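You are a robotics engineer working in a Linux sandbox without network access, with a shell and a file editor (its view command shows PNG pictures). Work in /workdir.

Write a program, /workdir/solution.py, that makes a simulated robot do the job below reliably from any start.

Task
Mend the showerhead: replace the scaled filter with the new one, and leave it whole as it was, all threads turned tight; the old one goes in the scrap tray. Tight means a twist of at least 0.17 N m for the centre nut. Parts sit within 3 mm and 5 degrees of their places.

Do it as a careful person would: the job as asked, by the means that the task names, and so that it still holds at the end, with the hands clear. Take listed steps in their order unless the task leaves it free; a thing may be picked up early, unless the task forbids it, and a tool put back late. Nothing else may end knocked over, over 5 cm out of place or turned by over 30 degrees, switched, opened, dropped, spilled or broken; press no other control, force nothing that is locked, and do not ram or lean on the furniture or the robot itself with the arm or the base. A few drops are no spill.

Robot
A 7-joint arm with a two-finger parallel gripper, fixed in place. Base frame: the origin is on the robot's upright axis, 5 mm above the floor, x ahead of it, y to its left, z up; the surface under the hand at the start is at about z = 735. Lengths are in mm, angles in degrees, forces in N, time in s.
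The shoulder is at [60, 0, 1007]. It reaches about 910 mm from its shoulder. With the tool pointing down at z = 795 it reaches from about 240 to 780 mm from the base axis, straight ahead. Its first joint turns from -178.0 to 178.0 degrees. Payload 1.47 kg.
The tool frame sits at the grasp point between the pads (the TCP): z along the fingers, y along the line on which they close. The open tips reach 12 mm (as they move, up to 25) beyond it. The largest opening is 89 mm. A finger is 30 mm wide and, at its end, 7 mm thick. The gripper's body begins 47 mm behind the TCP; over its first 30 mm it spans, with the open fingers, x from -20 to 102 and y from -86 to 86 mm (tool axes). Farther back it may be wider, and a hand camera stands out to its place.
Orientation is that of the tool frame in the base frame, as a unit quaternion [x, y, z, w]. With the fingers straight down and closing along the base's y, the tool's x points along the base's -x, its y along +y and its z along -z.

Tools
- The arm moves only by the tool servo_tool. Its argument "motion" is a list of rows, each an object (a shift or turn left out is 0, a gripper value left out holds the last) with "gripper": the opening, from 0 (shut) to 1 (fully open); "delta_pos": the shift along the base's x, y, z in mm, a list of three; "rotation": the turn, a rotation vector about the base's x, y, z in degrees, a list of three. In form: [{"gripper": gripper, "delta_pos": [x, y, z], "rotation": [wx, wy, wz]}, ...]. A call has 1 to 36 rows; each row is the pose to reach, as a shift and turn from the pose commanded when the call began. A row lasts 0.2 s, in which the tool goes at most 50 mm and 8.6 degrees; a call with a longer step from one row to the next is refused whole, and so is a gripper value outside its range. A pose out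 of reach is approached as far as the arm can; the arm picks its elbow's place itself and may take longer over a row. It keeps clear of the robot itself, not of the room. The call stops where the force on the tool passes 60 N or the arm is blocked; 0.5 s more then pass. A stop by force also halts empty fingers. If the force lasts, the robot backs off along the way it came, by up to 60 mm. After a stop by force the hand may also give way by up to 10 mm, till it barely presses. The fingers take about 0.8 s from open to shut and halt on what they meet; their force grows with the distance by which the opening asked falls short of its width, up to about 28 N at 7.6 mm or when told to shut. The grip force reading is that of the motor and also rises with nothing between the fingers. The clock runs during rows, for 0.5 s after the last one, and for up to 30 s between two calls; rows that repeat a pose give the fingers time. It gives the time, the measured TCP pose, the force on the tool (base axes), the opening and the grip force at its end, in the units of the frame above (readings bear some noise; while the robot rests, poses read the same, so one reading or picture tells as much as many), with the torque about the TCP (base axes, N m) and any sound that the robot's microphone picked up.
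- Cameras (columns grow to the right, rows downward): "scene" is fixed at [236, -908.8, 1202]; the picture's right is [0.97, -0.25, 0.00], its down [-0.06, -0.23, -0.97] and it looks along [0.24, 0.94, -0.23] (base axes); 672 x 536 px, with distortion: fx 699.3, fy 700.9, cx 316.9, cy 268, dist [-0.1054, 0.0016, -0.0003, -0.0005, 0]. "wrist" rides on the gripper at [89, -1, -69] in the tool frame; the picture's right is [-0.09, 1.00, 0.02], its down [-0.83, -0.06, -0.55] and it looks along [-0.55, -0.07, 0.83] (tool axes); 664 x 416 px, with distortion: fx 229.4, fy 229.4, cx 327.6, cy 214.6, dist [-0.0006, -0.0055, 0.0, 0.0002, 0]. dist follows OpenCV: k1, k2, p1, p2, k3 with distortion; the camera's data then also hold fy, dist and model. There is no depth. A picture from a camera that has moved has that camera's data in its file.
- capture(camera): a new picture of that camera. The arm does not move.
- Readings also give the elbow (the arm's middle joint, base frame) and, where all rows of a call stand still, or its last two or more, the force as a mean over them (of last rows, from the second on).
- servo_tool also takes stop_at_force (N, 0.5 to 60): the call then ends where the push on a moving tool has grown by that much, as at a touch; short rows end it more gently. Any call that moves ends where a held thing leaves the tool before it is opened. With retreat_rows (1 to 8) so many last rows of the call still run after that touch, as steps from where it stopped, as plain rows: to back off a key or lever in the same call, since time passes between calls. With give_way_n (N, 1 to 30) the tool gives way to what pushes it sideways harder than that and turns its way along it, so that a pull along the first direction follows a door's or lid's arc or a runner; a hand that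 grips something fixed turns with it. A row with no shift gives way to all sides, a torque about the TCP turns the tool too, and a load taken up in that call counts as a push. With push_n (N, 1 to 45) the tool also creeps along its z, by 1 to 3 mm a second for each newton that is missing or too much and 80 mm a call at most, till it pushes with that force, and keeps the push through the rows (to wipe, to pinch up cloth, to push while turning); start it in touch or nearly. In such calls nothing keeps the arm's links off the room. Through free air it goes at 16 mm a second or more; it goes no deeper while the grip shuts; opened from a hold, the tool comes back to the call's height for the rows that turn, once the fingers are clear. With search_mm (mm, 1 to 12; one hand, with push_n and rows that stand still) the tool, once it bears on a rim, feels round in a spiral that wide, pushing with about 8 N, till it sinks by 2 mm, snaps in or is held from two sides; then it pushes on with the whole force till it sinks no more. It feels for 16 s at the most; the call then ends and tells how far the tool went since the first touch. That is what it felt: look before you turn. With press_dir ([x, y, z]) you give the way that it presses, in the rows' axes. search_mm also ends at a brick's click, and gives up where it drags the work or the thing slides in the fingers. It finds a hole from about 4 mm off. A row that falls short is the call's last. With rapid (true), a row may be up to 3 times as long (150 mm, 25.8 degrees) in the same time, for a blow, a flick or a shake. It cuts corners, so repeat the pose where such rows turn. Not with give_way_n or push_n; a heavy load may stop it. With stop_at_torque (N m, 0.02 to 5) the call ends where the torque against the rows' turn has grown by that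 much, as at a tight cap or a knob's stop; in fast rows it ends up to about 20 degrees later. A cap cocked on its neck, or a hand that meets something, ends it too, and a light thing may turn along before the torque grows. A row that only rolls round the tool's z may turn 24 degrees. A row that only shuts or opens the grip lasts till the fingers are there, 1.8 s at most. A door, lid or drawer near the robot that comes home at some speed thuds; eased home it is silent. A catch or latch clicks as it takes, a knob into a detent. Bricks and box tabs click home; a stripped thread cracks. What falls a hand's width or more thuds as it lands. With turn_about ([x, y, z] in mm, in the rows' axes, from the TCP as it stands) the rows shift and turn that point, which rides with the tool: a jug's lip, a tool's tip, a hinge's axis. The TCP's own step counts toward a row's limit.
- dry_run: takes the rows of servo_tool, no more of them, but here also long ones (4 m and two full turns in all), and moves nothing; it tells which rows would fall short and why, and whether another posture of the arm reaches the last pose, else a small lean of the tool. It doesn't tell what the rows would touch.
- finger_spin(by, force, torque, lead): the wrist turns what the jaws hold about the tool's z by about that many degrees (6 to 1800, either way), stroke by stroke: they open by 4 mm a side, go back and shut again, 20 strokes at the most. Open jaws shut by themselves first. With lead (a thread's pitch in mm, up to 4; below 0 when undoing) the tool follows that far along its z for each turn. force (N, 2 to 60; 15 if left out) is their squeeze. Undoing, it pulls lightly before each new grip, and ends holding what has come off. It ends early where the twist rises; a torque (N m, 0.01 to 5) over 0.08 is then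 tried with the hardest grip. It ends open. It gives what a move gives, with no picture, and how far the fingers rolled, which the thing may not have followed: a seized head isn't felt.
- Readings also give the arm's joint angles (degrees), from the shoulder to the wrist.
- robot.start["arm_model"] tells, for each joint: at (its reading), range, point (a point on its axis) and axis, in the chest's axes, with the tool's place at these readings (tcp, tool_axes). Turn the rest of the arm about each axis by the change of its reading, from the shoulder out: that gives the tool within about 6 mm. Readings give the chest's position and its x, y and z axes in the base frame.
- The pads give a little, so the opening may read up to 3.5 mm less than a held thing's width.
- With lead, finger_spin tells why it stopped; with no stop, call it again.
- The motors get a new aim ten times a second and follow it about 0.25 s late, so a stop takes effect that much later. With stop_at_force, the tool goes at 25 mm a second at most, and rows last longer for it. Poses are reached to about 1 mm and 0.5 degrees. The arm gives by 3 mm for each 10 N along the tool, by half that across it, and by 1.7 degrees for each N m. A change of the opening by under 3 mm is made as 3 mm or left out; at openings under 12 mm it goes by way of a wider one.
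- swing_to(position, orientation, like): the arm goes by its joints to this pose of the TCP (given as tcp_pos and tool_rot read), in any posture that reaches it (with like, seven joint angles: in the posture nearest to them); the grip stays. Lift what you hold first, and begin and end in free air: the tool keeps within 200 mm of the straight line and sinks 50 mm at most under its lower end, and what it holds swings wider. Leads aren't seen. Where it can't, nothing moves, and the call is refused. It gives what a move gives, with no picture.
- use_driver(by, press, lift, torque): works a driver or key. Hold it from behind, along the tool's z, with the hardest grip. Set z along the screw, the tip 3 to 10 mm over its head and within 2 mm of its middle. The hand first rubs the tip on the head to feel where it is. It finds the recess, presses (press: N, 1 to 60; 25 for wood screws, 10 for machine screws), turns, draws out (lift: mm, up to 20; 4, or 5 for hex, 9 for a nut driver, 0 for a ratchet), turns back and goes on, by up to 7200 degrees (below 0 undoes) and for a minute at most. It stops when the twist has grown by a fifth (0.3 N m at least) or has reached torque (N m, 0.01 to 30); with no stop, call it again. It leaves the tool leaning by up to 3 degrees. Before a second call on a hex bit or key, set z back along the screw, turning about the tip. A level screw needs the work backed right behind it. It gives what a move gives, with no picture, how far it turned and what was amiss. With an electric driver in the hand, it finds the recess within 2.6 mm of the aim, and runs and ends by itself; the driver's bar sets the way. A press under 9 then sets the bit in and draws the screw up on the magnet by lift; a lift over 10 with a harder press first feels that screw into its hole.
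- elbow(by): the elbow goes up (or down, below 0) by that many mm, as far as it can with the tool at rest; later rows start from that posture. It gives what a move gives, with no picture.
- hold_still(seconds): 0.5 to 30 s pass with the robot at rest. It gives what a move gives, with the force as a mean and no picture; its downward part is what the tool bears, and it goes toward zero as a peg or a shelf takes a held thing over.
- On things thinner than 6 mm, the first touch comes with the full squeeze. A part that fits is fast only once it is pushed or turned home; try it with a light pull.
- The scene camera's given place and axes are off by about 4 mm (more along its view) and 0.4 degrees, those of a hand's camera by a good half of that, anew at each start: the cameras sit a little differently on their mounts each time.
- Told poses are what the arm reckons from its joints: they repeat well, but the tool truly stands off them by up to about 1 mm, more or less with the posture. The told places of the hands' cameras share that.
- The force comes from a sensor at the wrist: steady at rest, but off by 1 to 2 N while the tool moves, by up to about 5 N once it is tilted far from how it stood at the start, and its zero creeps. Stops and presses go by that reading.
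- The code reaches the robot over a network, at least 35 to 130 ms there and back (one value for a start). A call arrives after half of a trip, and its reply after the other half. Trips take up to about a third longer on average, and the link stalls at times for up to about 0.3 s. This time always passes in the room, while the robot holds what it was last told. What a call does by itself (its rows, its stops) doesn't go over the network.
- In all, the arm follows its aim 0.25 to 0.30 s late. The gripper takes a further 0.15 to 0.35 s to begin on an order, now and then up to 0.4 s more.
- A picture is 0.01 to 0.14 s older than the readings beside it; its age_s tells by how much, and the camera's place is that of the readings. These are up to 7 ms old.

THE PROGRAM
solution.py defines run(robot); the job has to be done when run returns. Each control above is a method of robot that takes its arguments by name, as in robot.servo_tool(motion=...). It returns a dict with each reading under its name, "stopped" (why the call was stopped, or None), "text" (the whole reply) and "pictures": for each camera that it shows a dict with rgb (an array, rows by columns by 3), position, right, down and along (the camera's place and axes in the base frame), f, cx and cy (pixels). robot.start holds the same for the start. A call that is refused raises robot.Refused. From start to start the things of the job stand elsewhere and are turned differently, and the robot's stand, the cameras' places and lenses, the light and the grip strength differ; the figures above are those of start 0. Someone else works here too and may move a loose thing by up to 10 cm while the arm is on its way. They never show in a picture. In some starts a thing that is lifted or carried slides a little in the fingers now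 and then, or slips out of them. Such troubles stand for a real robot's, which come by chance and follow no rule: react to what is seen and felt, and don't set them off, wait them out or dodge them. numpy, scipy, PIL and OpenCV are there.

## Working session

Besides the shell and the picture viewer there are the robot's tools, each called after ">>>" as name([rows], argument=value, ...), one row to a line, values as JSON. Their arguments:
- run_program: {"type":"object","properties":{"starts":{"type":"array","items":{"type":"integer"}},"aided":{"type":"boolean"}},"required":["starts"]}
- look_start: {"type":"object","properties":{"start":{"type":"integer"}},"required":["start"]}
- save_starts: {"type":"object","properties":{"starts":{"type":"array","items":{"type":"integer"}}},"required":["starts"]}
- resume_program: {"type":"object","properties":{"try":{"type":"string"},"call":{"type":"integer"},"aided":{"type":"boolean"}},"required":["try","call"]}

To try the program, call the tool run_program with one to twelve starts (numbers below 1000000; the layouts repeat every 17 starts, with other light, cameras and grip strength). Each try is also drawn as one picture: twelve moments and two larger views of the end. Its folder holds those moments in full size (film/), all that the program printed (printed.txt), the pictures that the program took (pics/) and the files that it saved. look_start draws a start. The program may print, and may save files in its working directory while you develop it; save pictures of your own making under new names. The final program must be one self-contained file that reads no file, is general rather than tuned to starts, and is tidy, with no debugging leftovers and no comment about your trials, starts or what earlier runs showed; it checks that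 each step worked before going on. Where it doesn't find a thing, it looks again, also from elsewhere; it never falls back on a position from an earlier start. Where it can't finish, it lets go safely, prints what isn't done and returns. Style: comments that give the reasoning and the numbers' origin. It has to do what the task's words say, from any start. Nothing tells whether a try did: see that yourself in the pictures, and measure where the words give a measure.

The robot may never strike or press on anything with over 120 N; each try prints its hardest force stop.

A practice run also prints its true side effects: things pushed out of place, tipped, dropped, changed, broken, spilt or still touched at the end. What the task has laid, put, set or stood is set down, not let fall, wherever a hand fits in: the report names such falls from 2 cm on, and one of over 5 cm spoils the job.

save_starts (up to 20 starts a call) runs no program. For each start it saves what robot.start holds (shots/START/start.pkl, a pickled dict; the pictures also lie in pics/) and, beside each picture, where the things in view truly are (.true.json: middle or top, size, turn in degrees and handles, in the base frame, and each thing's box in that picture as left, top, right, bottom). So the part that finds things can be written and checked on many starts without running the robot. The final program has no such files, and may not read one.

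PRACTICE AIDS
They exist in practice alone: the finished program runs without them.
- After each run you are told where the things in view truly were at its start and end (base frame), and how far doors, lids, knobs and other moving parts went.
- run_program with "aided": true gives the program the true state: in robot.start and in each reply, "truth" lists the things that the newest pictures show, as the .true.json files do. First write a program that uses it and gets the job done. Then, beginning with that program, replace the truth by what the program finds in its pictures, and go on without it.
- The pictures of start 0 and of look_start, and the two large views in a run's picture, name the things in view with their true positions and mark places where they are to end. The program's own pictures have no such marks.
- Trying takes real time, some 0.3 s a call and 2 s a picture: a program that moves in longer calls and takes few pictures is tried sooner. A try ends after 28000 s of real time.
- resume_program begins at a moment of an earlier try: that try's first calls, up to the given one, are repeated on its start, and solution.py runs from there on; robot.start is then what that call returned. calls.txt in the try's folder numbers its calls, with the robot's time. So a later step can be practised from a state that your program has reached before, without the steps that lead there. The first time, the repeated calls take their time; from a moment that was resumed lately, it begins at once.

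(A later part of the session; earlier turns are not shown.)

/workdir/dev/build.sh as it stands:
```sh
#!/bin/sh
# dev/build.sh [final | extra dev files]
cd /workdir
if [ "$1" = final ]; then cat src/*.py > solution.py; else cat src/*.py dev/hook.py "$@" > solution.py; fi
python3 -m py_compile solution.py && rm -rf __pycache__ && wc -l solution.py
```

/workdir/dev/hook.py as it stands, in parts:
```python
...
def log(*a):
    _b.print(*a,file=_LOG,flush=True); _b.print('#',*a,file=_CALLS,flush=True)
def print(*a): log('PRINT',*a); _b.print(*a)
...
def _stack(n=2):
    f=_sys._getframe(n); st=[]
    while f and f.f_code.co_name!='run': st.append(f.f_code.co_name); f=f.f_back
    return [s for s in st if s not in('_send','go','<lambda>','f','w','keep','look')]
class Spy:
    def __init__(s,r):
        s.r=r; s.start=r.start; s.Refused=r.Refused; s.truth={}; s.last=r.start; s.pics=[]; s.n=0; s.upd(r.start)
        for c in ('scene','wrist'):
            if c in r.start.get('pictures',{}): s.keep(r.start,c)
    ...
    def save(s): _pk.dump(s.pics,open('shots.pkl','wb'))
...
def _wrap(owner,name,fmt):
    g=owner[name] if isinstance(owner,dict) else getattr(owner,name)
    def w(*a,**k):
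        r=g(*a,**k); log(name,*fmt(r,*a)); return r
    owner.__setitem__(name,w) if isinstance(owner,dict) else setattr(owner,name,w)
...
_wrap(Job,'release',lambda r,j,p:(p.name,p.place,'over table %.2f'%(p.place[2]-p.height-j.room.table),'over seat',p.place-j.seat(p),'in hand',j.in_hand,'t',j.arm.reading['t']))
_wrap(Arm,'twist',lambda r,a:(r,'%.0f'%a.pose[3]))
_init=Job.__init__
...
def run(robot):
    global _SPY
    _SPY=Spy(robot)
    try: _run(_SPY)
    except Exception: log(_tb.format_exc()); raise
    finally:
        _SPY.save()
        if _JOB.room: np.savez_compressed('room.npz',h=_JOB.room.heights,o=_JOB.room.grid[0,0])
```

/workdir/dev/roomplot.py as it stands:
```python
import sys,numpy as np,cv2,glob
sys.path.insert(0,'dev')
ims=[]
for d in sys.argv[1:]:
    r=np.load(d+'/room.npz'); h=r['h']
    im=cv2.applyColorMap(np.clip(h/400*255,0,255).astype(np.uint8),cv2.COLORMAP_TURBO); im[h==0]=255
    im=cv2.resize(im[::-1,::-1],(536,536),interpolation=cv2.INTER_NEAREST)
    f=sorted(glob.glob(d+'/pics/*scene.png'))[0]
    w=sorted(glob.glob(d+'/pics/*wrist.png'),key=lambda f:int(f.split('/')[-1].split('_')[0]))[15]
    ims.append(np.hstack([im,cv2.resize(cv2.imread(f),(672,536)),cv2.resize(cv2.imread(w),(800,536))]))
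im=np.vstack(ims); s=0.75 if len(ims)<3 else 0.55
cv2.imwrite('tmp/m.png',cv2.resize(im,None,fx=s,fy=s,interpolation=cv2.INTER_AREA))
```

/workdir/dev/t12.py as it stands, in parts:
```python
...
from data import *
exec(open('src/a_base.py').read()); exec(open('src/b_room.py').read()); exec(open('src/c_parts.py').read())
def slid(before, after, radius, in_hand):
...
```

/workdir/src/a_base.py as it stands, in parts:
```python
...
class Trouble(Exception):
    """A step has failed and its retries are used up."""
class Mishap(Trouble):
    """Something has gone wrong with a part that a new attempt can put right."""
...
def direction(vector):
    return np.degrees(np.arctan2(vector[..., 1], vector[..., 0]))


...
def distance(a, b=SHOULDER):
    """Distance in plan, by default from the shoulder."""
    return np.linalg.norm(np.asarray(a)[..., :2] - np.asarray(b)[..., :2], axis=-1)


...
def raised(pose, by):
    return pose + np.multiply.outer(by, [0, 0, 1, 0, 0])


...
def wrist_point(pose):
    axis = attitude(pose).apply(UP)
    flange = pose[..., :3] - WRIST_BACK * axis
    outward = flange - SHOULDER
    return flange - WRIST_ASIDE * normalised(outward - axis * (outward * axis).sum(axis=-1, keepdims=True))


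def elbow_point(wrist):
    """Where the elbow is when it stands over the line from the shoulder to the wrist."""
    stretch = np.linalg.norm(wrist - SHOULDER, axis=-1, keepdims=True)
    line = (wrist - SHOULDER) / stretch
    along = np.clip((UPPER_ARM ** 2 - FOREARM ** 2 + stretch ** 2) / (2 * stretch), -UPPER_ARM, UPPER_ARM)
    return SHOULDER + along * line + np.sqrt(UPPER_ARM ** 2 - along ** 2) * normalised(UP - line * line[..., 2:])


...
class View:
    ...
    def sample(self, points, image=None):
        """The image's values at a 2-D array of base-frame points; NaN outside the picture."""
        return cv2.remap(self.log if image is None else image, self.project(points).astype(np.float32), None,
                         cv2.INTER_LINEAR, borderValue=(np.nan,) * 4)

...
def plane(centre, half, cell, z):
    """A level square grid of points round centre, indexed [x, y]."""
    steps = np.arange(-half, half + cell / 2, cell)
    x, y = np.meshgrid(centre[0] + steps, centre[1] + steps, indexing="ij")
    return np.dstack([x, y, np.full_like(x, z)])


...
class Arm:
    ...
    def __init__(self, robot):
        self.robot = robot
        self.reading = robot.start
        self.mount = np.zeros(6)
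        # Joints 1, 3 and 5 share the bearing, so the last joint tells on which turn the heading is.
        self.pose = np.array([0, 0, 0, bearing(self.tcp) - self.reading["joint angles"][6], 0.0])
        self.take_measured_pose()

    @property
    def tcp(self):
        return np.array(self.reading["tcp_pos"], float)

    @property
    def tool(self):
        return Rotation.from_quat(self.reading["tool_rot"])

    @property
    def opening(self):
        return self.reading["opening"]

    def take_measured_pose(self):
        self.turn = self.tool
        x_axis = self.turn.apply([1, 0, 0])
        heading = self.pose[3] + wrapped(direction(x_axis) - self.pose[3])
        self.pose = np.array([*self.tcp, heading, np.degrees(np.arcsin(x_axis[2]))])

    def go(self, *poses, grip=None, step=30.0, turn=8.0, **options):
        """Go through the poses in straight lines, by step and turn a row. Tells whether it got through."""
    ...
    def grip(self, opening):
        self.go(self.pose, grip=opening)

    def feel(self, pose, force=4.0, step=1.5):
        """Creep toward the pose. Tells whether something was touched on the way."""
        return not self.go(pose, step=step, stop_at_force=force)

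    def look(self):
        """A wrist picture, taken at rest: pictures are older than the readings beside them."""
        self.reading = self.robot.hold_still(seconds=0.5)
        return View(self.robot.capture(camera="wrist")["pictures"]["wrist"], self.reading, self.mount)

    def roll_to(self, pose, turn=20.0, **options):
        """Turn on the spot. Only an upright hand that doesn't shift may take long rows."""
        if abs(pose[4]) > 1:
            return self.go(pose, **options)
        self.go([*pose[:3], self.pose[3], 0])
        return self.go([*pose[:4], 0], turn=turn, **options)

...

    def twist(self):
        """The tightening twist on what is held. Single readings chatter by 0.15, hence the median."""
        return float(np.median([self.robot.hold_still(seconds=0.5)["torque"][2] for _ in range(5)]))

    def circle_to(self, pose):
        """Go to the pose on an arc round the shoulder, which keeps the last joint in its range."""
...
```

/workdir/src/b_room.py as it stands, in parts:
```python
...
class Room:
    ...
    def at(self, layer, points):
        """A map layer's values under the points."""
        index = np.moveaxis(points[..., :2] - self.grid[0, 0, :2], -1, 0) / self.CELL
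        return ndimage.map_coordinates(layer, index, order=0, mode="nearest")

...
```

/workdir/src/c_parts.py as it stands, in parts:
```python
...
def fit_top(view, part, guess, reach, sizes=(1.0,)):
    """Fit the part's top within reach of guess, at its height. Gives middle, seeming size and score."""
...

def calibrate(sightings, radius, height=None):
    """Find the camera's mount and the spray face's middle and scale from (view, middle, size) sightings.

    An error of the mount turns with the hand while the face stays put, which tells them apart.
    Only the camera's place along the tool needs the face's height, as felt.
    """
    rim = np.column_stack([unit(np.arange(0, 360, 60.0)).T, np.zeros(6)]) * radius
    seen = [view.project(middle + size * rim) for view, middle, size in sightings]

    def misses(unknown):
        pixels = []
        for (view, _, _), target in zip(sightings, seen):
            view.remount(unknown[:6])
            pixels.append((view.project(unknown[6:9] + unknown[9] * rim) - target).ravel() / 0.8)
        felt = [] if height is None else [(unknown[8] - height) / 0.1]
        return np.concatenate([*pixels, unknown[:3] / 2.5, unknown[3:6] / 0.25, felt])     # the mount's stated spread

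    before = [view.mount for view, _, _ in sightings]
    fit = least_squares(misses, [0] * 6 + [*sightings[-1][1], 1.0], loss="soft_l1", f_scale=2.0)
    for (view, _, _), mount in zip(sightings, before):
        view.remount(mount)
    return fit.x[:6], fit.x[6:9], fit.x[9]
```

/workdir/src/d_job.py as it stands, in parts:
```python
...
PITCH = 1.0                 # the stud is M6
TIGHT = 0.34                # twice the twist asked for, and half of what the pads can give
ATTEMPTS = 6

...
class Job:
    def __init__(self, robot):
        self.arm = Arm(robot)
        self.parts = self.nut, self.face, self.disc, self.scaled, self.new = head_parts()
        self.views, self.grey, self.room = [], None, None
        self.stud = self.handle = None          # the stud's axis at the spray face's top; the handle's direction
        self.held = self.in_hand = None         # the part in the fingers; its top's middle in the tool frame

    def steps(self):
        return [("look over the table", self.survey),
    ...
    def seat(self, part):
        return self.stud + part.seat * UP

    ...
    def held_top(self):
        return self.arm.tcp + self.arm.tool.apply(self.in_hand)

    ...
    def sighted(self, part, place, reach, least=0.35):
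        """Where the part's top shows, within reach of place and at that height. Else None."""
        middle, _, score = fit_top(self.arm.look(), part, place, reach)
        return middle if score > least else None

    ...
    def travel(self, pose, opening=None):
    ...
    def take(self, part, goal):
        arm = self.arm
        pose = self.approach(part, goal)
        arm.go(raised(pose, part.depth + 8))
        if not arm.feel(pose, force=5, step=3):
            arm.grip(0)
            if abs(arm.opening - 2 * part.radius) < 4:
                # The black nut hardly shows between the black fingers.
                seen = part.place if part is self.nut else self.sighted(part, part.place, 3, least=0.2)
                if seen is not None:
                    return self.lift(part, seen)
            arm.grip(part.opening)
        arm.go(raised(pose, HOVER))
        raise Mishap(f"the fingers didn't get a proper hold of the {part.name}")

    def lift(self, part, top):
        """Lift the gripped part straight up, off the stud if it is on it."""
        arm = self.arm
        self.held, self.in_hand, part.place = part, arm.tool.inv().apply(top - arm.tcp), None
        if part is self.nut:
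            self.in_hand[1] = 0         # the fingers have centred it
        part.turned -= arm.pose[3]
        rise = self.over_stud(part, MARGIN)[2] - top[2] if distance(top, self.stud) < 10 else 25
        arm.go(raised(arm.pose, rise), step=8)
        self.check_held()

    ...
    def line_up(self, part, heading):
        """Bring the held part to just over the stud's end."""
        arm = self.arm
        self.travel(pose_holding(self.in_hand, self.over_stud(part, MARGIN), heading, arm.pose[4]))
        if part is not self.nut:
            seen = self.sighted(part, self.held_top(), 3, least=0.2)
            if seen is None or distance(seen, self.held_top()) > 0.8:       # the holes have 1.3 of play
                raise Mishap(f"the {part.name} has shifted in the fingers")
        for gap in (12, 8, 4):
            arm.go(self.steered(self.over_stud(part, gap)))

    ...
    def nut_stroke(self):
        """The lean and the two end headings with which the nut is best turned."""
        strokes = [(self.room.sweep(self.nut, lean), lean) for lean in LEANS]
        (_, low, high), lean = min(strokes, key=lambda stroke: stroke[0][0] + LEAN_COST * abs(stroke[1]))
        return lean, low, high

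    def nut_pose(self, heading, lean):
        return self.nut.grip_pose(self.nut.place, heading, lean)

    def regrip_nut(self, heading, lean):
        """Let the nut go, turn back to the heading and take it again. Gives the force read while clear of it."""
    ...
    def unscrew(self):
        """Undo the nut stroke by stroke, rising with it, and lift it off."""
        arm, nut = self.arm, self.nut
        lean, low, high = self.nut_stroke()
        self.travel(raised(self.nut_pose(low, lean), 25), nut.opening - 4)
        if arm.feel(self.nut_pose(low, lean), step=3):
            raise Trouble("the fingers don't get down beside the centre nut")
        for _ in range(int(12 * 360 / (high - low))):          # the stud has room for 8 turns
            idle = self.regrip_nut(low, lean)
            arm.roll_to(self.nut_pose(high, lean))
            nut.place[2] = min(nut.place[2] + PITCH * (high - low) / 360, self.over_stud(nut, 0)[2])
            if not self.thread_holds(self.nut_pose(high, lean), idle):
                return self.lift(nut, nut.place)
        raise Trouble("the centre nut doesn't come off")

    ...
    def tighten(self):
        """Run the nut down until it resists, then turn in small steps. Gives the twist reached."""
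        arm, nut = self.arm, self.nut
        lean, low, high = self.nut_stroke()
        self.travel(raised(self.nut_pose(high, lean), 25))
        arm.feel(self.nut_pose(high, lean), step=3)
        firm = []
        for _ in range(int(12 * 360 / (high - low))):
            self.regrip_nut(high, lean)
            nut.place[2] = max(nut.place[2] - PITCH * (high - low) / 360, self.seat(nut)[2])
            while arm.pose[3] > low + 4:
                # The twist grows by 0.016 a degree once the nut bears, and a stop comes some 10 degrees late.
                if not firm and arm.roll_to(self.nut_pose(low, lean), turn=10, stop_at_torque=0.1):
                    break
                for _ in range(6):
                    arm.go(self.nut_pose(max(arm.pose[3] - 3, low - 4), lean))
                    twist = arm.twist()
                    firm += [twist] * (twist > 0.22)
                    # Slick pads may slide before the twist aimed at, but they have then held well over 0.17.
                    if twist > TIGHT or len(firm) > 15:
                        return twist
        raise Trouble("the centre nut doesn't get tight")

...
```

View /workdir/tmp/m.png

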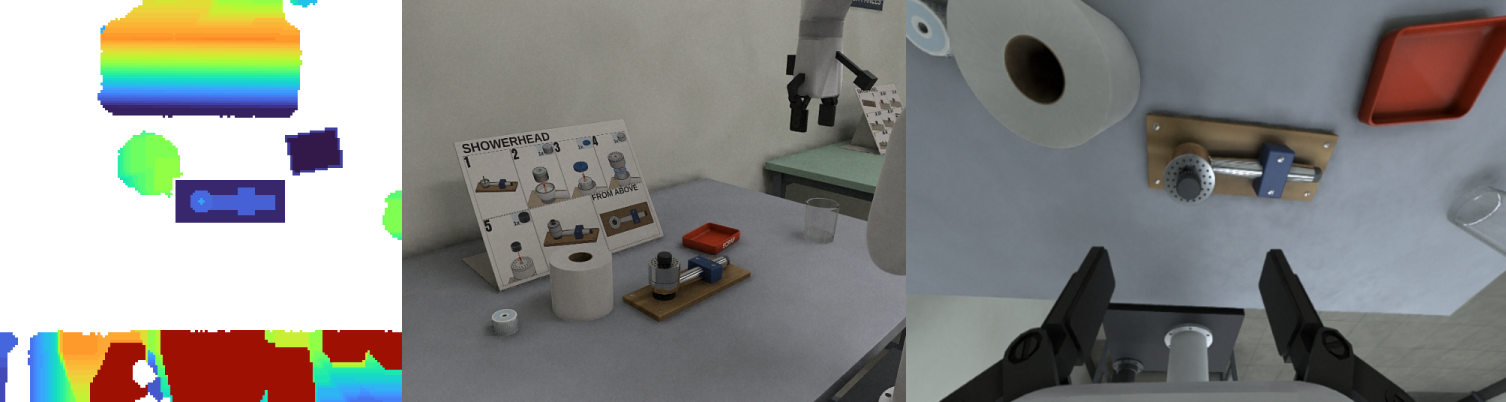

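```bash
cd /workdir && python3 - <<'EOF'
import re
def sub(f,a,b):
    s=open(f).read(); assert s.count(a)==1,(f,a,s.count(a)); open(f,'w').write(s.replace(a,b))
sub('src/a_base.py','''    def twist(self):
        """The tightening twist on what is held. Single readings chatter by 0.15, hence the median."""
        return float(np.median([self.robot.hold_still(seconds=0.5)["torque"][2] for _ in range(5)]))

''','')
sub('src/a_base.py','''    def take_measured_pose(self):''','''    @property
    def twist(self):
        """The tightening twist on what is held. It tells only right after a turn: at rest the pads creep."""
        return self.reading["torque"][2]

    def take_measured_pose(self):''')
sub('src/c_parts.py','''def calibrate(''','''def slid(part, top, before, after):
    """How far the held part has moved in the fingers since the view before, which had its top at top.

    The camera rides with the fingers, so the part should still fill the very same pixels.
    """
    cell, reach = 0.2, 20
    grid = plane(top, 0.66 * part.radius + reach * cell, cell, top[2])
    was, now = [before.sample(grid, view.log.mean(axis=2)) for view in (before, after)]
    was, now = [cv2.GaussianBlur(patch, (0, 0), 2) - cv2.GaussianBlur(patch, (0, 0), 8) for patch in (was, now)]
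    match = cv2.matchTemplate(now, was[reach:-reach, reach:-reach], cv2.TM_CCOEFF_NORMED)
    return cell * distance(np.unravel_index(match.argmax(), match.shape), (reach, reach))


def calibrate(''')
f='src/d_job.py'
sub(f,'''its top's middle in the tool frame
''','''its top's middle in the tool frame
        self.as_gripped = None                  # where that top was when it was gripped, and the view of it
''')
sub(f,'''            if abs(arm.opening - 2 * part.radius) < 4:
                # The black nut hardly shows between the black fingers.
                seen = part.place if part is self.nut else self.sighted(part, part.place, 3, least=0.2)
                if seen is not None:
                    return self.lift(part, seen)
''','''            view = arm.look()
            seen, _, score = fit_top(view, part, part.place, 5)
            # The black nut hardly shows between the black fingers.
            stayed = part is self.nut or (score > 0.18 and distance(seen, part.place) < 2.5)
            if stayed and abs(arm.opening - 2 * part.radius) < 4:
                self.as_gripped = (part.place, view)
                return self.lift(part)
''')
sub(f,'''    def lift(self, part, top):
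        """Lift the gripped part straight up, off the stud if it is on it."""
        arm = self.arm
''','''    def lift(self, part):
        """Lift the gripped part straight up, off the stud if it is on it."""
        arm, top = self.arm, part.place
''')
sub(f,'''        if part is self.nut:
            self.in_hand[1] = 0         # the fingers have centred it
''','''        self.in_hand[1] = 0         # the fingers have centred it
''')
sub(f,'self.lift(nut, nut.place)','self.lift(nut)')
sub(f,'''        if part is not self.nut:
            seen = self.sighted(part, self.held_top(), 3, least=0.2)
            if seen is None or distance(seen, self.held_top()) > 0.8:       # the holes have 1.3 of play
                raise Mishap(f"the {part.name} has shifted in the fingers")
''','''        if part is not self.nut and slid(part, *self.as_gripped, arm.look()) > 0.7:     # the holes have 1.3 of play
            raise Mishap(f"the {part.name} has slid in the fingers")
''')
s=open(f).read()
a=s.index('        firm = []\n'); b=s.index('''        raise Trouble("the centre nut doesn't get tight")''')
s=s[:a]+'''        firm, bears = [], False
        for _ in range(int(12 * 360 / (high - low))):
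            self.regrip_nut(high, lean)
            nut.place[2] = max(nut.place[2] - PITCH * (high - low) / 360, self.seat(nut)[2])
            # The twist grows by 0.016 a degree once the nut bears, and a stop comes some 10 degrees late.
            if not bears and arm.roll_to(self.nut_pose(low, lean), turn=8, stop_at_torque=0.1):
                bears = arm.twist > 0.08
                continue
            for heading in np.arange(arm.pose[3] - 3, low - 4, -3):
                arm.go(self.nut_pose(heading, lean))
                firm += [arm.twist] * (arm.twist > FIRM)
                # Readings chatter, so three must agree. Slick pads may slide before the twist aimed at.
                if len(firm) >= 3 and min(firm[-3:]) > TIGHT or len(firm) > 12:
                    return np.median(firm[-3:])
            bears = bool(firm)
'''+s[b:]
s=s.replace('''TIGHT = 0.34                # twice the twist asked for, and half of what the pads can give
''','''FIRM = 0.23                 # the twist asked for, and a third more
TIGHT = 0.32                # the twist aimed at, which is well within what the pads can give
''')
open(f,'w').write(s)
f='dev/hook.py'
sub(f,'''_wrap(Arm,'twist',lambda r,a:(r,'%.0f'%a.pose[3]))''','''_wrap(globals(),'slid',lambda r,p,*a:(p.name,r))''')
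sub(f,"s.pics=[]; s.n=0;","s.pics=[]; s.n=0; s.j=np.zeros(7); s.dev=0; s.tw=[]; s.F=0;")
sub(f,'''                s.last=r
''','''                s.last=r; s.j=np.maximum(s.j,np.abs(r['joint angles'])*(s.n>40)); s.F=max(s.F,np.linalg.norm(r['contact_force']))
                x=Rotation.from_quat(r['tool_rot']).apply([1,0,0]); p=np.array([*r['tcp_pos'],direction(x),np.degrees(np.arcsin(x[2]))])
                if s.n>40: s.dev=max(s.dev,np.linalg.norm(elbow_point(wrist_point(p))-r['elbow']))
                if _stack()[:1]==['tighten']: s.tw.append(r['torque'][2])
''')
sub(f,'''        _SPY.save()
''','''        _SPY.save(); log('SUM calls',_SPY.n,'t',_SPY.last['t'],'j',_SPY.j[[0,2,4,6]].round(),'elbow %.0f F %.0f'%(_SPY.dev,_SPY.F),'tw',len(_SPY.tw),_SPY.tw[-7:])
''')
EOF
cat > dev/extra_undo.py <<'EOF'

# dev: after the job, measure the nut's undoing torque
_leave=Job.leave
def _l(s):
    a=s.arm
    if s.nut.place is not None and distance(s.nut.place,s.stud)<3:
        lean,low,high=s.nut_stroke(); s.travel(raised(s.nut_pose(low,lean),25),s.nut.opening-4); a.feel(s.nut_pose(low,lean),step=3); a.grip(0); o=[]
        for h in np.arange(low+3,low+40,3):
            a.go(s.nut_pose(h,lean)); t=a.twist; a.robot.capture(camera='wrist'); o.append((t,_SPY.truth.get('centre nut',{}).get('yaw')))
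        print('UNDO',o)
    _leave(s)
Job.leave=_l
EOF
dev/build.sh dev/extra_undo.py
```

```text
1390 solution.py
```

>>> run_program(starts=[4,33,26,6,12,23], aided=true)

```text
start 4: the program ran to its end; ended at 761 s after 474 calls; force stops 0; side effects: sh nut was turned back after it was tightened; picture: runs/017_start4/film.png
truly, at the start (base frame, mm): filter middle [631.0, 300.0, 755.0], turned 66.0 degrees; spray face middle [526.0, 32.0, 805.0], turned -90.0 degrees; centre nut middle [526.0, 32.0, 828.0], turned -45.0 degrees; scrap top [648.0, -238.0, 745.0], turned -80.0 degrees; junior shampoo bottle middle [393.0, -98.0, 843.0], turned -49.0 degrees; scrap tray middle [648.0, -238.0, 753.0], turned -80.0 degrees
truly, at the end (base frame, mm): spray face middle [527.0, 33.0, 805.0], turned -89.0 degrees; centre nut middle [526.0, 32.0, 827.0], turned 82.0 degrees; scaled filter middle [647.0, -240.0, 759.0], turned -90.0 degrees; scrap top [648.0, -238.0, 745.0], turned -80.0 degrees; junior shampoo bottle middle [393.0, -98.0, 843.0], turned -49.0 degrees; brown bottle middle [449.0, 160.0, 802.0], turned -80.0 degrees; leaflet middle [850.0, 34.0, 876.0], turned -91.0 degrees; scrap tray middle [648.0, -238.0, 753.0], turned -80.0 degrees
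The centre nut is down on the face and tight at 0.41 N m.
The showerhead is mended.
UNDO [(-0.18, 55.0), (-0.37, 55.0), (-0.4, 56.0), (-0.25, 59.0), (-0.29, 62.0), (-0.15, 65.0), (-0.15, 68.0), (-0.14, 71.0), (-0.12, 74.0), (0.03, 77.0), (-0.04, 80.0), (-0.03, 79.0), (-0.04, 82.0)]

start 33: the program crashed; ended at 152 s after 77 calls; force stops 1, the hardest at 60 N; side effects: none; picture: runs/017_start33/film.png
truly, at the start (base frame, mm): filter middle [596.0, 446.0, 758.0], turned 101.0 degrees; spray face middle [507.0, 442.0, 805.0], turned -79.0 degrees; centre nut middle [507.0, 442.0, 825.0], turned -79.0 degrees; scrap top [667.0, 220.0, 749.0], turned -88.0 degrees; perforated bin middle [340.0, 342.0, 925.0], turned 41.0 degrees
truly, at the end (base frame, mm): filter middle [596.0, 446.0, 758.0], turned 101.0 degrees; spray face middle [507.0, 442.0, 805.0], turned -79.0 degrees; centre nut middle [507.0, 442.0, 825.0], turned -79.0 degrees; scrap top [667.0, 220.0, 749.0], turned -88.0 degrees; perforated bin middle [340.0, 342.0, 925.0], turned 41.0 degrees; junior shampoo bottle middle [480.0, 683.0, 847.0], turned 104.0 degrees; leaflet middle [754.0, 561.0, 886.0], turned -91.0 degrees; scrap tray middle [667.0, 220.0, 757.0], turned -88.0 degrees
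Stopped: the arm was stopped on its way. Not done: take off the centre nut, take off the spray face, take off the spreader disc, scrap the scaled filter, fit the new filter, refit the spreader disc, refit the spray face, screw the centre nut tight.
Traceback (most recent call last):
  File "solution.py", line 1374, in run
    try: _run(_SPY)
         ~~~~^^^^^^
  File "solution.py", line 1311, in run
    job.leave()
    ~~~~~~~~~^^
  File "solution.py", line 1385, in _l
    lean,low,high=s.nut_stroke(); s.travel(raised(s.nut_pose(low,lean),25),s.nut.opening-4); a.feel(s.nut_pose(low,lean),step=3); a.grip(0); o=[]
                                  ~~~~~~~~^^^^^^^^^^^^^^^^^^^^^^^^^^^^^^^^^^^^^^^^^^^^^^^^^
  File "solution.py", line 993, in travel
    raise Mishap("the arm was stopped on its way")
<run_path>.Mishap: the arm was stopped on its way

start 26: the program ran to its end; ended at 748 s after 504 calls; force stops 0; side effects: none; picture: runs/017_start26/film.png
truly, at the start (base frame, mm): filter middle [332.0, 577.0, 748.0], turned -81.0 degrees; spray face middle [471.0, 471.0, 798.0], turned -77.0 degrees; centre nut middle [471.0, 471.0, 822.0], turned -6.0 degrees; scrap top [670.0, 242.0, 738.0], turned -86.0 degrees; spray bottle middle [354.0, 296.0, 869.0], turned -26.0 degrees; scrap tray middle [670.0, 242.0, 746.0], turned -86.0 degrees
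truly, at the end (base frame, mm): filter middle [472.0, 471.0, 785.0], turned -60.0 degrees; spreader disc middle [532.0, 208.0, 739.0], turned 42.0 degrees; spray face middle [263.0, 514.0, 748.0], turned -166.0 degrees; centre nut middle [370.0, 477.0, 742.0], turned -143.0 degrees; scaled filter middle [671.0, 245.0, 752.0], turned -37.0 degrees; scrap top [670.0, 242.0, 738.0], turned -86.0 degrees; spray bottle middle [354.0, 296.0, 869.0], turned -26.0 degrees; scrap tray middle [670.0, 242.0, 746.0], turned -86.0 degrees; leaflet middle [792.0, 497.0, 868.0], turned -72.0 degrees
Trying again: the spray face doesn't stand where it was put.
Trying again: the fingers didn't get a proper hold of the spreader disc.
Trying again: the fingers didn't get a proper hold of the spreader disc.
Trying again: the fingers didn't get a proper hold of the spreader disc.
Trying again: the fingers didn't get a proper hold of the spreader disc.
Trying again: the fingers didn't get a proper hold of the spreader disc.
Trying again: the fingers didn't get a proper hold of the spreader disc.
Stopped: 6 attempts with the spreader disc failed. Not done: refit the spreader disc, refit the spray face, screw the centre nut tight.

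start 6: the program ran to its end; ended at 753 s after 494 calls; force stops 0; side effects: sh nut was turned back after it was tightened; picture: runs/017_start6/film.png
truly, at the start (base frame, mm): filter middle [687.0, -298.0, 748.0], turned 24.0 degrees; spray face middle [508.0, -358.0, 798.0], turned -139.0 degrees; centre nut middle [508.0, -358.0, 821.0], turned 175.0 degrees; scrap top [407.0, -648.0, 739.0], turned -134.0 degrees; tumbler middle [189.0, -591.0, 781.0], turned 55.0 degrees
truly, at the end (base frame, mm): spray face middle [509.0, -358.0, 798.0], turned 176.0 degrees; centre nut middle [508.0, -358.0, 820.0], turned 13.0 degrees; scaled filter middle [406.0, -642.0, 752.0], turned -143.0 degrees; scrap top [407.0, -648.0, 739.0], turned -134.0 degrees; brown bottle middle [621.0, -102.0, 796.0], turned 127.0 degrees; leaflet middle [806.0, -532.0, 874.0], turned -143.0 degrees; scrap tray middle [407.0, -648.0, 747.0], turned -134.0 degrees; tumbler middle [189.0, -591.0, 781.0], turned 55.0 degrees
Trying again: the spray face slipped out of the fingers.
The centre nut is down on the face and tight at 0.34 N m.
The showerhead is mended.
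UNDO [(-0.13, -17.0), (-0.28, -17.0), (-0.4, -17.0), (-0.3, -14.0), (-0.22, -11.0), (-0.22, -8.0), (-0.21, -5.0), (-0.16, -2.0), (-0.08, 1.0), (-0.08, 4.0), (-0.05, 7.0), (-0.03, 11.0), (-0.04, 13.0)]

start 12: the program ran to its end; ended at 674 s after 450 calls; force stops 0; side effects: spray is still touched; picture: runs/017_start12/film.png
truly, at the start (base frame, mm): filter middle [638.0, -349.0, 757.0], turned -148.0 degrees; spray face middle [389.0, -452.0, 806.0], turned -120.0 degrees; centre nut middle [389.0, -452.0, 827.0], turned -120.0 degrees; scrap top [527.0, -495.0, 748.0], turned -77.0 degrees; spray bottle middle [287.0, -271.0, 878.0], turned -68.0 degrees
truly, at the end (base frame, mm): filter middle [638.0, -349.0, 757.0], turned -148.0 degrees; spreader disc middle [539.0, -356.0, 748.0], turned -10.0 degrees; spray face middle [196.0, -537.0, 757.0], turned -81.0 degrees; scaled filter middle [389.0, -452.0, 794.0], turned -120.0 degrees; scrap top [527.0, -495.0, 748.0], turned -77.0 degrees; scrap tray middle [527.0, -495.0, 756.0], turned -77.0 degrees; tumbler middle [490.0, -270.0, 790.0], turned -113.0 degrees; leaflet middle [675.0, -623.0, 875.0], turned -123.0 degrees; spray bottle middle [286.0, -271.0, 879.0], turned -68.0 degrees
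Trying again: the arm was stopped on its way.
Trying again: the arm was stopped on its way.
Trying again: the arm was stopped on its way.
Trying again: the arm was stopped on its way.
Trying again: the arm was stopped on its way.
Trying again: the arm was stopped on its way.
Stopped: 6 attempts with the scaled filter failed. Not done: scrap the scaled filter, fit the new filter, refit the spreader disc, refit the spray face, screw the centre nut tight.

start 23: the program ran to its end; ended at 717 s after 478 calls; force stops 0; side effects: none; picture: runs/017_start23/film.png
truly, at the start (base frame, mm): filter middle [687.0, -298.0, 748.0], turned 24.0 degrees; spray face middle [508.0, -358.0, 798.0], turned -139.0 degrees; centre nut middle [508.0, -358.0, 821.0], turned 175.0 degrees; scrap top [407.0, -648.0, 739.0], turned -134.0 degrees; brown bottle middle [621.0, -102.0, 796.0], turned 127.0 degrees
truly, at the end (base frame, mm): spray face middle [508.0, -358.0, 798.0], turned 180.0 degrees; centre nut middle [508.0, -358.0, 820.0], turned -11.0 degrees; scaled filter middle [411.0, -641.0, 752.0], turned -139.0 degrees; scrap top [407.0, -648.0, 739.0], turned -134.0 degrees; brown bottle middle [621.0, -102.0, 796.0], turned 127.0 degrees; leaflet middle [806.0, -532.0, 874.0], turned -143.0 degrees; scrap tray middle [407.0, -648.0, 747.0], turned -134.0 degrees; tumbler middle [189.0, -591.0, 781.0], turned 55.0 degrees
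Trying again: the spray face slipped out of the fingers.
The centre nut is down on the face and tight at 0.40 N m.
The showerhead is mended.
UNDO [(-0.16, -18.0), (-0.31, -18.0), (-0.4, -17.0), (-0.33, -14.0), (-0.16, -11.0), (-0.21, -9.0), (-0.24, -6.0), (-0.22, -3.0), (-0.3, -8.0), (-0.18, -5.0), (-0.19, -2.0), (-0.17, 0.0), (-0.12, -11.0)]
```

```bash
cd /workdir; python3 dev/roomplot.py runs/017_start33 runs/017_start12 runs/017_start26; grep -v '^#.*fit_top' runs/017_start33/mycalls.txt | sed -n '60,84p' | cut -c1-290
```

```text
# touch_head 817.7917836574179 (-8.0, 15.323701524920224, 75.32370152492022)
# calibrate [ 3.03 -0.42 -1.62  0.04 -0.08 -0.07] [504.15 443.   817.8 ] 0.9430570339319487
74 serv travel/unscrew 145.4 (([504.1,443.,869.7,14.9,0.]),([1.3,1.8,154.4])) F [-0.1, -0.1, -0.3] Tz 0.01 o 36.8 j3 4.7 out of reach, approached as far as the arm can: row 6 (row 6: the arm is stretched; short by 6.0 mm and 0.0 de
75 serv travel/unscrew 146.2 (([505.4,444.8,1054.1,45.6,-8.]),([-0.6,-0.8,-28.1])) F [0.1, 0.0, 0.3] Tz 0.01 o 36.8 j3 4.8 out of reach, approached as far as the arm can: row 1 (row 1: the arm is stretched; short by 28.0 mm and 0.0 d
# PRINT Stopped: the arm was stopped on its way. Not done: take off the centre nut, take off the spray face, take off the spreader disc, scrap the scaled filter, fit the new filter, refit the spreader disc, refit the spray face, screw the centre nut tight.
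76 serv travel/_l 149.9 (([504.1,443.,869.7,14.9,0.]),([-0.2,1.,20.7])) F [0.3, 0.1, -0.2] Tz 0.0 o 36.8 j3 -2.0 stopped in row 14: the force on the tool passed its limit at 60 N (the readings are from after the stop); the 
77 serv travel/_l 151.5 (([503.9,444.,920.4,15.1,-0.2]),([0.3,-0.6,-0.8])) F [0.0, 0.3, 0.0] Tz 0.0 o 36.8 j3 -1.9
# Traceback (most recent call last):
  File "solution.py", line 1374, in run
    try: _run(_SPY)
         ~~~~^^^^^^
  File "solution.py", line 1311, in run
    job.leave()
    ~~~~~~~~~^^
  File "solution.py", line 1385, in _l
    lean,low,high=s.nut_stroke(); s.travel(raised(s.nut_pose(low,lean),25),s.nut.opening-4); a.feel(s.nut_pose(low,lean),step=3); a.grip(0); o=[]
                                  ~~~~~~~~^^^^^^^^^^^^^^^^^^^^^^^^^^^^^^^^^^^^^^^^^^^^^^^^^
  File "solution.py", line 993, in travel
    raise Mishap("the arm was stopped on its way")
<run_path>.Mishap: the arm was stopped on its way

# SUM calls 77 t 151.5 j [ 55.  25.  10. 139.] elbow 28 F 1 tw 0 []
```

View /workdir/tmp/m.png

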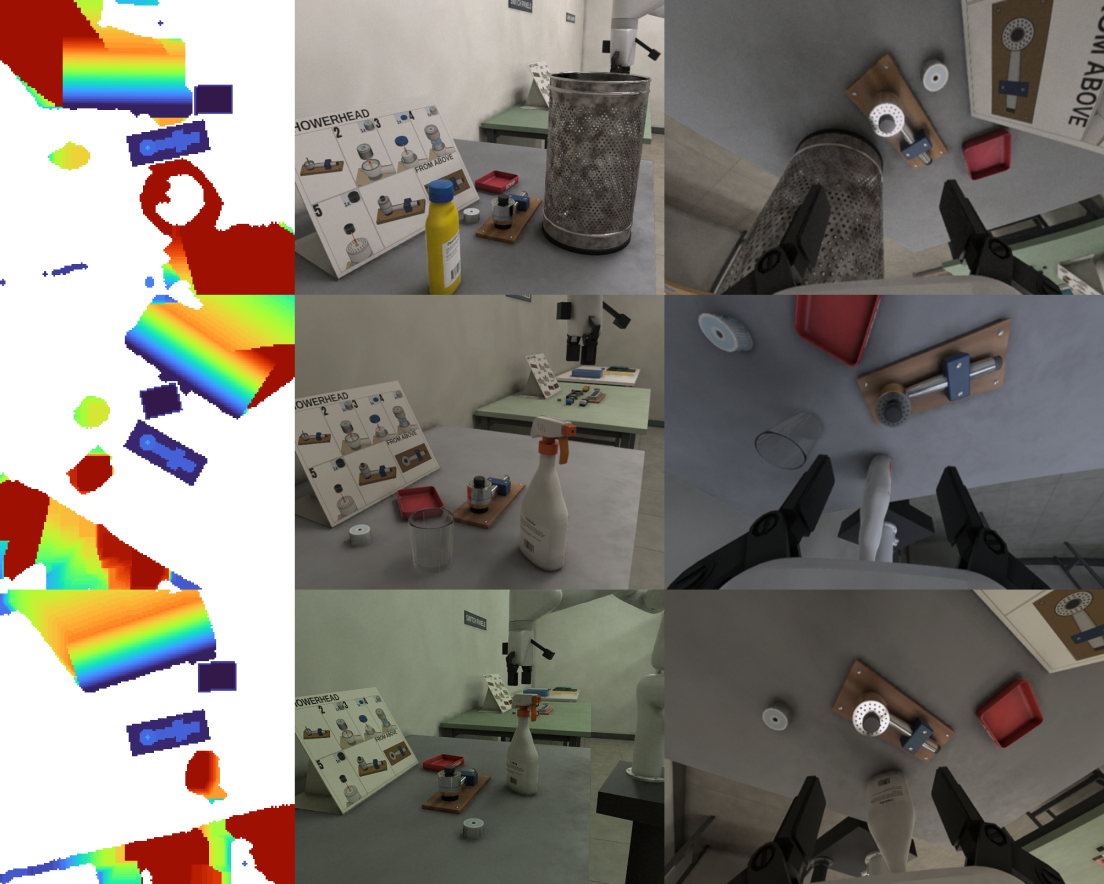

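```bash
cd /workdir && cut -c1-200 runs/017_start33/log.txt | head -16;  grep -v '^#.*fit_top' runs/017_start33/mycalls.txt | sed -n '38,60p' | grep -v hold | cut -c1-200; grep '^76 ' runs/017_start33/mycalls.txt | cut -c100-
```

```text
find_rig (array([500., 445.]), 282)
find_rig (array([500., 445.]), 282)
find_tray (array([662., 226.]), 92)
spot new filter (0.39343975778121676, array([590. , 454. , 761.1])) true [596.0, 446.0, 771.0] tilt 0 yaw 101.0
fit_top pic15 sight_face/measure_head spray face [504.16 446.34 819.  ] off [4.16 1.34] k 0.939 s 0.39 true [507.0, 442.0, 818.0] tilt 0 yaw -79.0
fit_top pic16 sight_face/measure_head spray face [501.3  444.31 819.  ] off [ 1.3  -0.69] k 0.936 s 0.58 true [507.0, 442.0, 818.0] tilt 0 yaw -79.0
fit_top pic17 sight_face/measure_head spray face [500.86 443.42 819.  ] off [ 0.86 -1.58] k 0.933 s 0.56 true [507.0, 442.0, 818.0] tilt 0 yaw -79.0
fit_top pic18 sight_face/measure_head spray face [502.12 440.53 819.  ] off [ 0.82 -3.78] k 0.934 s 0.43 true [507.0, 442.0, 818.0] tilt 0 yaw -79.0
fit_top pic19 sight_face/measure_head spray face [500.87 444.29 819.  ] off [-0.43 -0.02] k 0.939 s 0.65 true [507.0, 442.0, 818.0] tilt 0 yaw -79.0
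fit_top pic20 sight_face/measure_head spray face [503.88 446.73 819.  ] off [2.58 2.42] k 0.923 s 0.37 true [507.0, 442.0, 818.0] tilt 0 yaw -79.0
fit_top pic21 sight_face/measure_head spray face [507.3  442.48 819.  ] off [ 6.   -1.84] k 0.921 s 0.34 true [507.0, 442.0, 818.0] tilt 0 yaw -79.0
calibrate [ 2.96  0.36 -0.93 -0.   -0.09 -0.07] [504.19 443.07 819.4 ] 0.9347394855591449
touch_head 831.089847036186 (-8.0, 15.323701524920224, 75.32370152492022)
touch_head 817.7917836574179 (-8.0, 15.323701524920224, 75.32370152492022)
calibrate [ 3.03 -0.42 -1.62  0.04 -0.08 -0.07] [504.15 443.   817.8 ] 0.9430570339319487
PRINT Stopped: the arm was stopped on its way. Not done: take off the centre nut, take off the spray face, take off the spreader disc, scrap the scaled filter, fit the new filter, refit the spreader d
50 serv travel/sight_face 84.9 (([501.4,462.3,942.8,85.3,-8.]),([0.1,0.3,-0.2])) F [-0.1, 0.2, 0.0] Tz 0.01 o 88.8 j3 7.6
53 serv travel/sight_face 89.5 (([517.1,433.3,976.3,145.2,16.]),([-0.2,0.1,-0.1])) F [0.1, 0.0, 0.5] Tz 0.0 o 88.8 j3 22.4
56 serv travel/sight_face 95.6 (([505.4,453.2,978.3,65.2,-8.]),([0.,0.2,1.1])) F [-0.1, 0.1, 0.0] Tz -0.01 o 88.8 j3 4.2
59 serv travel/sight_face 100.2 (([511.,445.2,963.3,5.2,-8.]),([-0.2,-0.3,-0.4])) F [0.0, 0.2, 0.1] Tz 0.01 o 88.8 j3 -1.7
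62 serv travel/sight_face 108.4 (([502.1,454.,933.3,-94.8,8.]),([-0.9,0.3,-0.])) F [0.4, 0.3, 0.3] Tz -0.01 o 88.8 j3 -12.9
# calibrate [ 2.96  0.36 -0.93 -0.   -0.09 -0.07] [504.19 443.07 819.4 ] 0.9347394855591449
65 serv grip/travel 111.8 (([502.1,454.,933.3,-94.8,8.]),([-0.9,-0.,-0.3])) F [0.1, 0.1, -0.1] Tz -0.01 o 0.0 j3 -12.9 mean force: [0.15, 0.17, -0.15]
66 serv travel/touch_head 120.0 (([506.8,445.9,1004.,39.,-7.6]),([-0.1,0.,-0.5])) F [0.1, 0.3, -0.1] Tz 0.0 o 0.0 j3 7.3
67 serv travel/touch_head 121.6 (([506.6,445.5,880.,45.3,-8.]),([-0.3,-0.2,-0.])) F [-0.1, -0.5, 0.6] Tz 0.0 o 0.0 j3 4.3
68 serv feel/touch_head 127.4 (([506.6,445.5,848.,45.3,-8.]),([-0.3,-0.4,9.2])) F [-0.2, -0.2, 0.5] Tz 0.01 o 0.0 j3 4.3
69 serv touch_head/measure_head 129.0 (([506.6,445.5,880.,45.3,-8.]),([-0.5,-0.4,-1.6])) F [0.1, 0.0, 0.1] Tz 0.01 o 0.0 j3 4.5
# touch_head 831.089847036186 (-8.0, 15.323701524920224, 75.32370152492022)
70 serv grip/travel 131.3 (([506.6,445.5,880.,45.3,-8.]),([-0.8,-0.4,-0.8])) F [0.1, 0.1, 0.1] Tz 0.01 o 36.8 j3 4.5 mean force: [-0.04, 0.1, 0.08]
71 serv travel/touch_head 133.9 (([506.6,445.5,870.1,45.3,-8.]),([-0.4,-0.4,1.])) F [0.2, -0.1, 0.4] Tz 0.0 o 36.8 j3 5.0
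72 serv feel/touch_head 140.6 (([506.6,445.5,836.6,45.3,-8.]),([-0.6,0.1,7.2])) F [0.1, -0.2, 0.4] Tz -0.01 o 36.8 j3 5.0
73 serv touch_head/measure_head 141.6 (([506.6,445.5,870.1,45.3,-8.]),([-0.2,0.1,-0.2])) F [0.3, 0.1, 0.2] Tz -0.01 o 36.8 j3 5.1
# touch_head 817.7917836574179 (-8.0, 15.323701524920224, 75.32370152492022)
 36.8 j3 -2.0 stopped in row 14: the force on the tool passed its limit at 60 N (the readings are from after the stop); the 
```

```bash
cd /workdir && grep -n -B7 -A3 -m1 'PRINT' runs/017_start12/mycalls.txt | cut -c1-330; tail -5 runs/017_start12/mycalls.txt | cut -c1-250; grep -E 'touch_head|choose|release' runs/017_start12/log.txt | cut -c1-150 | head -12
```

```text
434-434 serv release/set_down 656.1 (([546.7,-359.3,817.1,-23.9,-24.]),([-0.1,-0.2,-0.6])) F [0.5, 0.0, 0.1] Tz -0.01 o 56.7 j3 -5.6
435-# release spreader disc [ 539.25 -356.14  751.97] over table 0.73 over seat [150.08  95.34 -63.82] in hand [-0.02  0.   21.97] t 656.1
436-435 hold sighted/park 657.2  F [0.6, 0.5, 0.3] Tz 0.03 o 56.7 j3 -5.6 mean force: [0.61, 0.46, 0.2]
437-# fit_top pic35 sighted/park spreader disc [ 537.6  -355.07  751.24] off [-1.65  1.08] k 1.000 s 0.73 true [539.0, -356.0, 752.0] tilt 0 yaw -10.0
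438-# choose_grip scaled filter [ 382.46 -458.45  822.75 -133.9   -24.  ] roll -79
439-437 serv travel/approach 659.8 (([382.5,-458.5,889.1,-133.9,-24.]),([164.7,77.8,-55.8])) F [0.8, 1.1, -0.2] Tz 0.06 o 56.7 j3 -6.1 out of reach, approached as far as the arm can: row 4 (row 4: the arm is stretched; short by 11.0 mm and 0.0 d the upper arm leant on something, up to 46 N hardest press of base, trunk or arm so 
440-438 serv travel/approach 660.7 (([547.2,-380.7,863.3,-24.1,-23.3]),([1.2,0.4,-22.7])) F [0.6, 0.5, 0.7] Tz 0.03 o 56.7 j3 -6.0 out of reach, approached as far as the arm can: row 1 (row 1: the arm is stretched; short by 19.0 mm and 0.0 d the upper arm leant on something, up to 26 N hardest press of base, trunk or arm so far:
441:# PRINT Trying again: the arm was stopped on its way.
442-# choose_grip scaled filter [ 382.46 -458.45  822.75 -133.9   -24.  ] roll -79
443-439 serv travel/approach 662.4 (([389.2,-396.3,981.9,-133.9,-23.9]),([150.3,21.6,-94.3])) F [0.3, 0.6, 0.4] Tz 0.03 o 56.7 j3 -5.2 out of reach, approached as far as the arm can: row 4 (row 4: the arm is stretched; short by 24.0 mm and 2.0 d the upper arm leant on something, up to 37 N hardest press of base, trunk or arm so 
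444-440 serv travel/approach 663.2 (([539.5,-374.7,917.6,-28.7,-23.1]),([-2.1,0.6,-21.8])) F [0.4, 0.2, 0.7] Tz 0.02 o 56.7 j3 -4.9 out of reach, approached as far as the arm can: row 1 (row 1: the arm is stretched; short by 21.0 mm and 0.0 d hardest press of base, trunk or arm so far: 45 N
# PRINT Trying again: the arm was stopped on its way.
# PRINT Stopped: 6 attempts with the scaled filter failed. Not done: scrap the scaled filter, fit the new filter, refit the spreader disc, refit the spray face, screw the centre nut tight.
449 serv grip/leave 673.3 (([529.9,-393.7,886.6,-29.1,-21.8]),([0.2,-0.3,0.5])) F [0.6, 0.5, 0.3] Tz 0.03 o 70.7 j3 -3.9 the upper arm leant on something, up to 60 N hardest press of base, trunk or arm so far: 60 N
450 serv leave/_l 674.1 (([529.9,-393.7,886.6,-29.1,-21.8]),([0.2,-0.3,0.5])) F [0.5, 0.6, 0.4] Tz 0.03 o 70.7 j3 -3.9 mean force: [0.58, 0.56, 0.28] the upper arm leant on something, up to 60 N hardest press of base, trunk or arm so far: 60 N
# SUM calls 450 t 674.1 j [ 68.  31.  44. 121.] elbow 49 F 34 tw 0 []
touch_head 833.4375800966027 (24.0, 16.253837737444783, 76.25383773744478)
touch_head 820.1316190141778 (24.0, 16.253837737444783, 76.25383773744478)
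release centre nut [ 269.18 -446.64  754.22] over table -3.54 over seat [-119.37    5.08  -80.38] in hand [-1.16  0.   23.87] t 565.1
choose_grip spray face [ 383.09 -457.79  830.77 -133.9   -24.  ] roll -79
release spray face [ 196.56 -536.2   771.61] over table 0.90 over seat [-192.61  -84.72  -48.52] in hand [-4.24  0.   13.54] t 626.4
choose_grip spreader disc [ 382.6  -458.31  835.81 -133.9   -24.  ] roll -79
release spreader disc [ 539.25 -356.14  751.97] over table 0.73 over seat [150.08  95.34 -63.82] in hand [-0.02  0.   21.97] t 656.1
choose_grip scaled filter [ 382.46 -458.45  822.75 -133.9   -24.  ] roll -79
choose_grip scaled filter [ 382.46 -458.45  822.75 -133.9   -24.  ] roll -79
choose_grip scaled filter [ 382.46 -458.45  822.75 -133.9   -24.  ] roll -79
choose_grip scaled filter [ 382.46 -458.45  822.75 -133.9   -24.  ] roll -79
choose_grip scaled filter [ 382.46 -458.45  822.75 -133.9   -24.  ] roll -79
```

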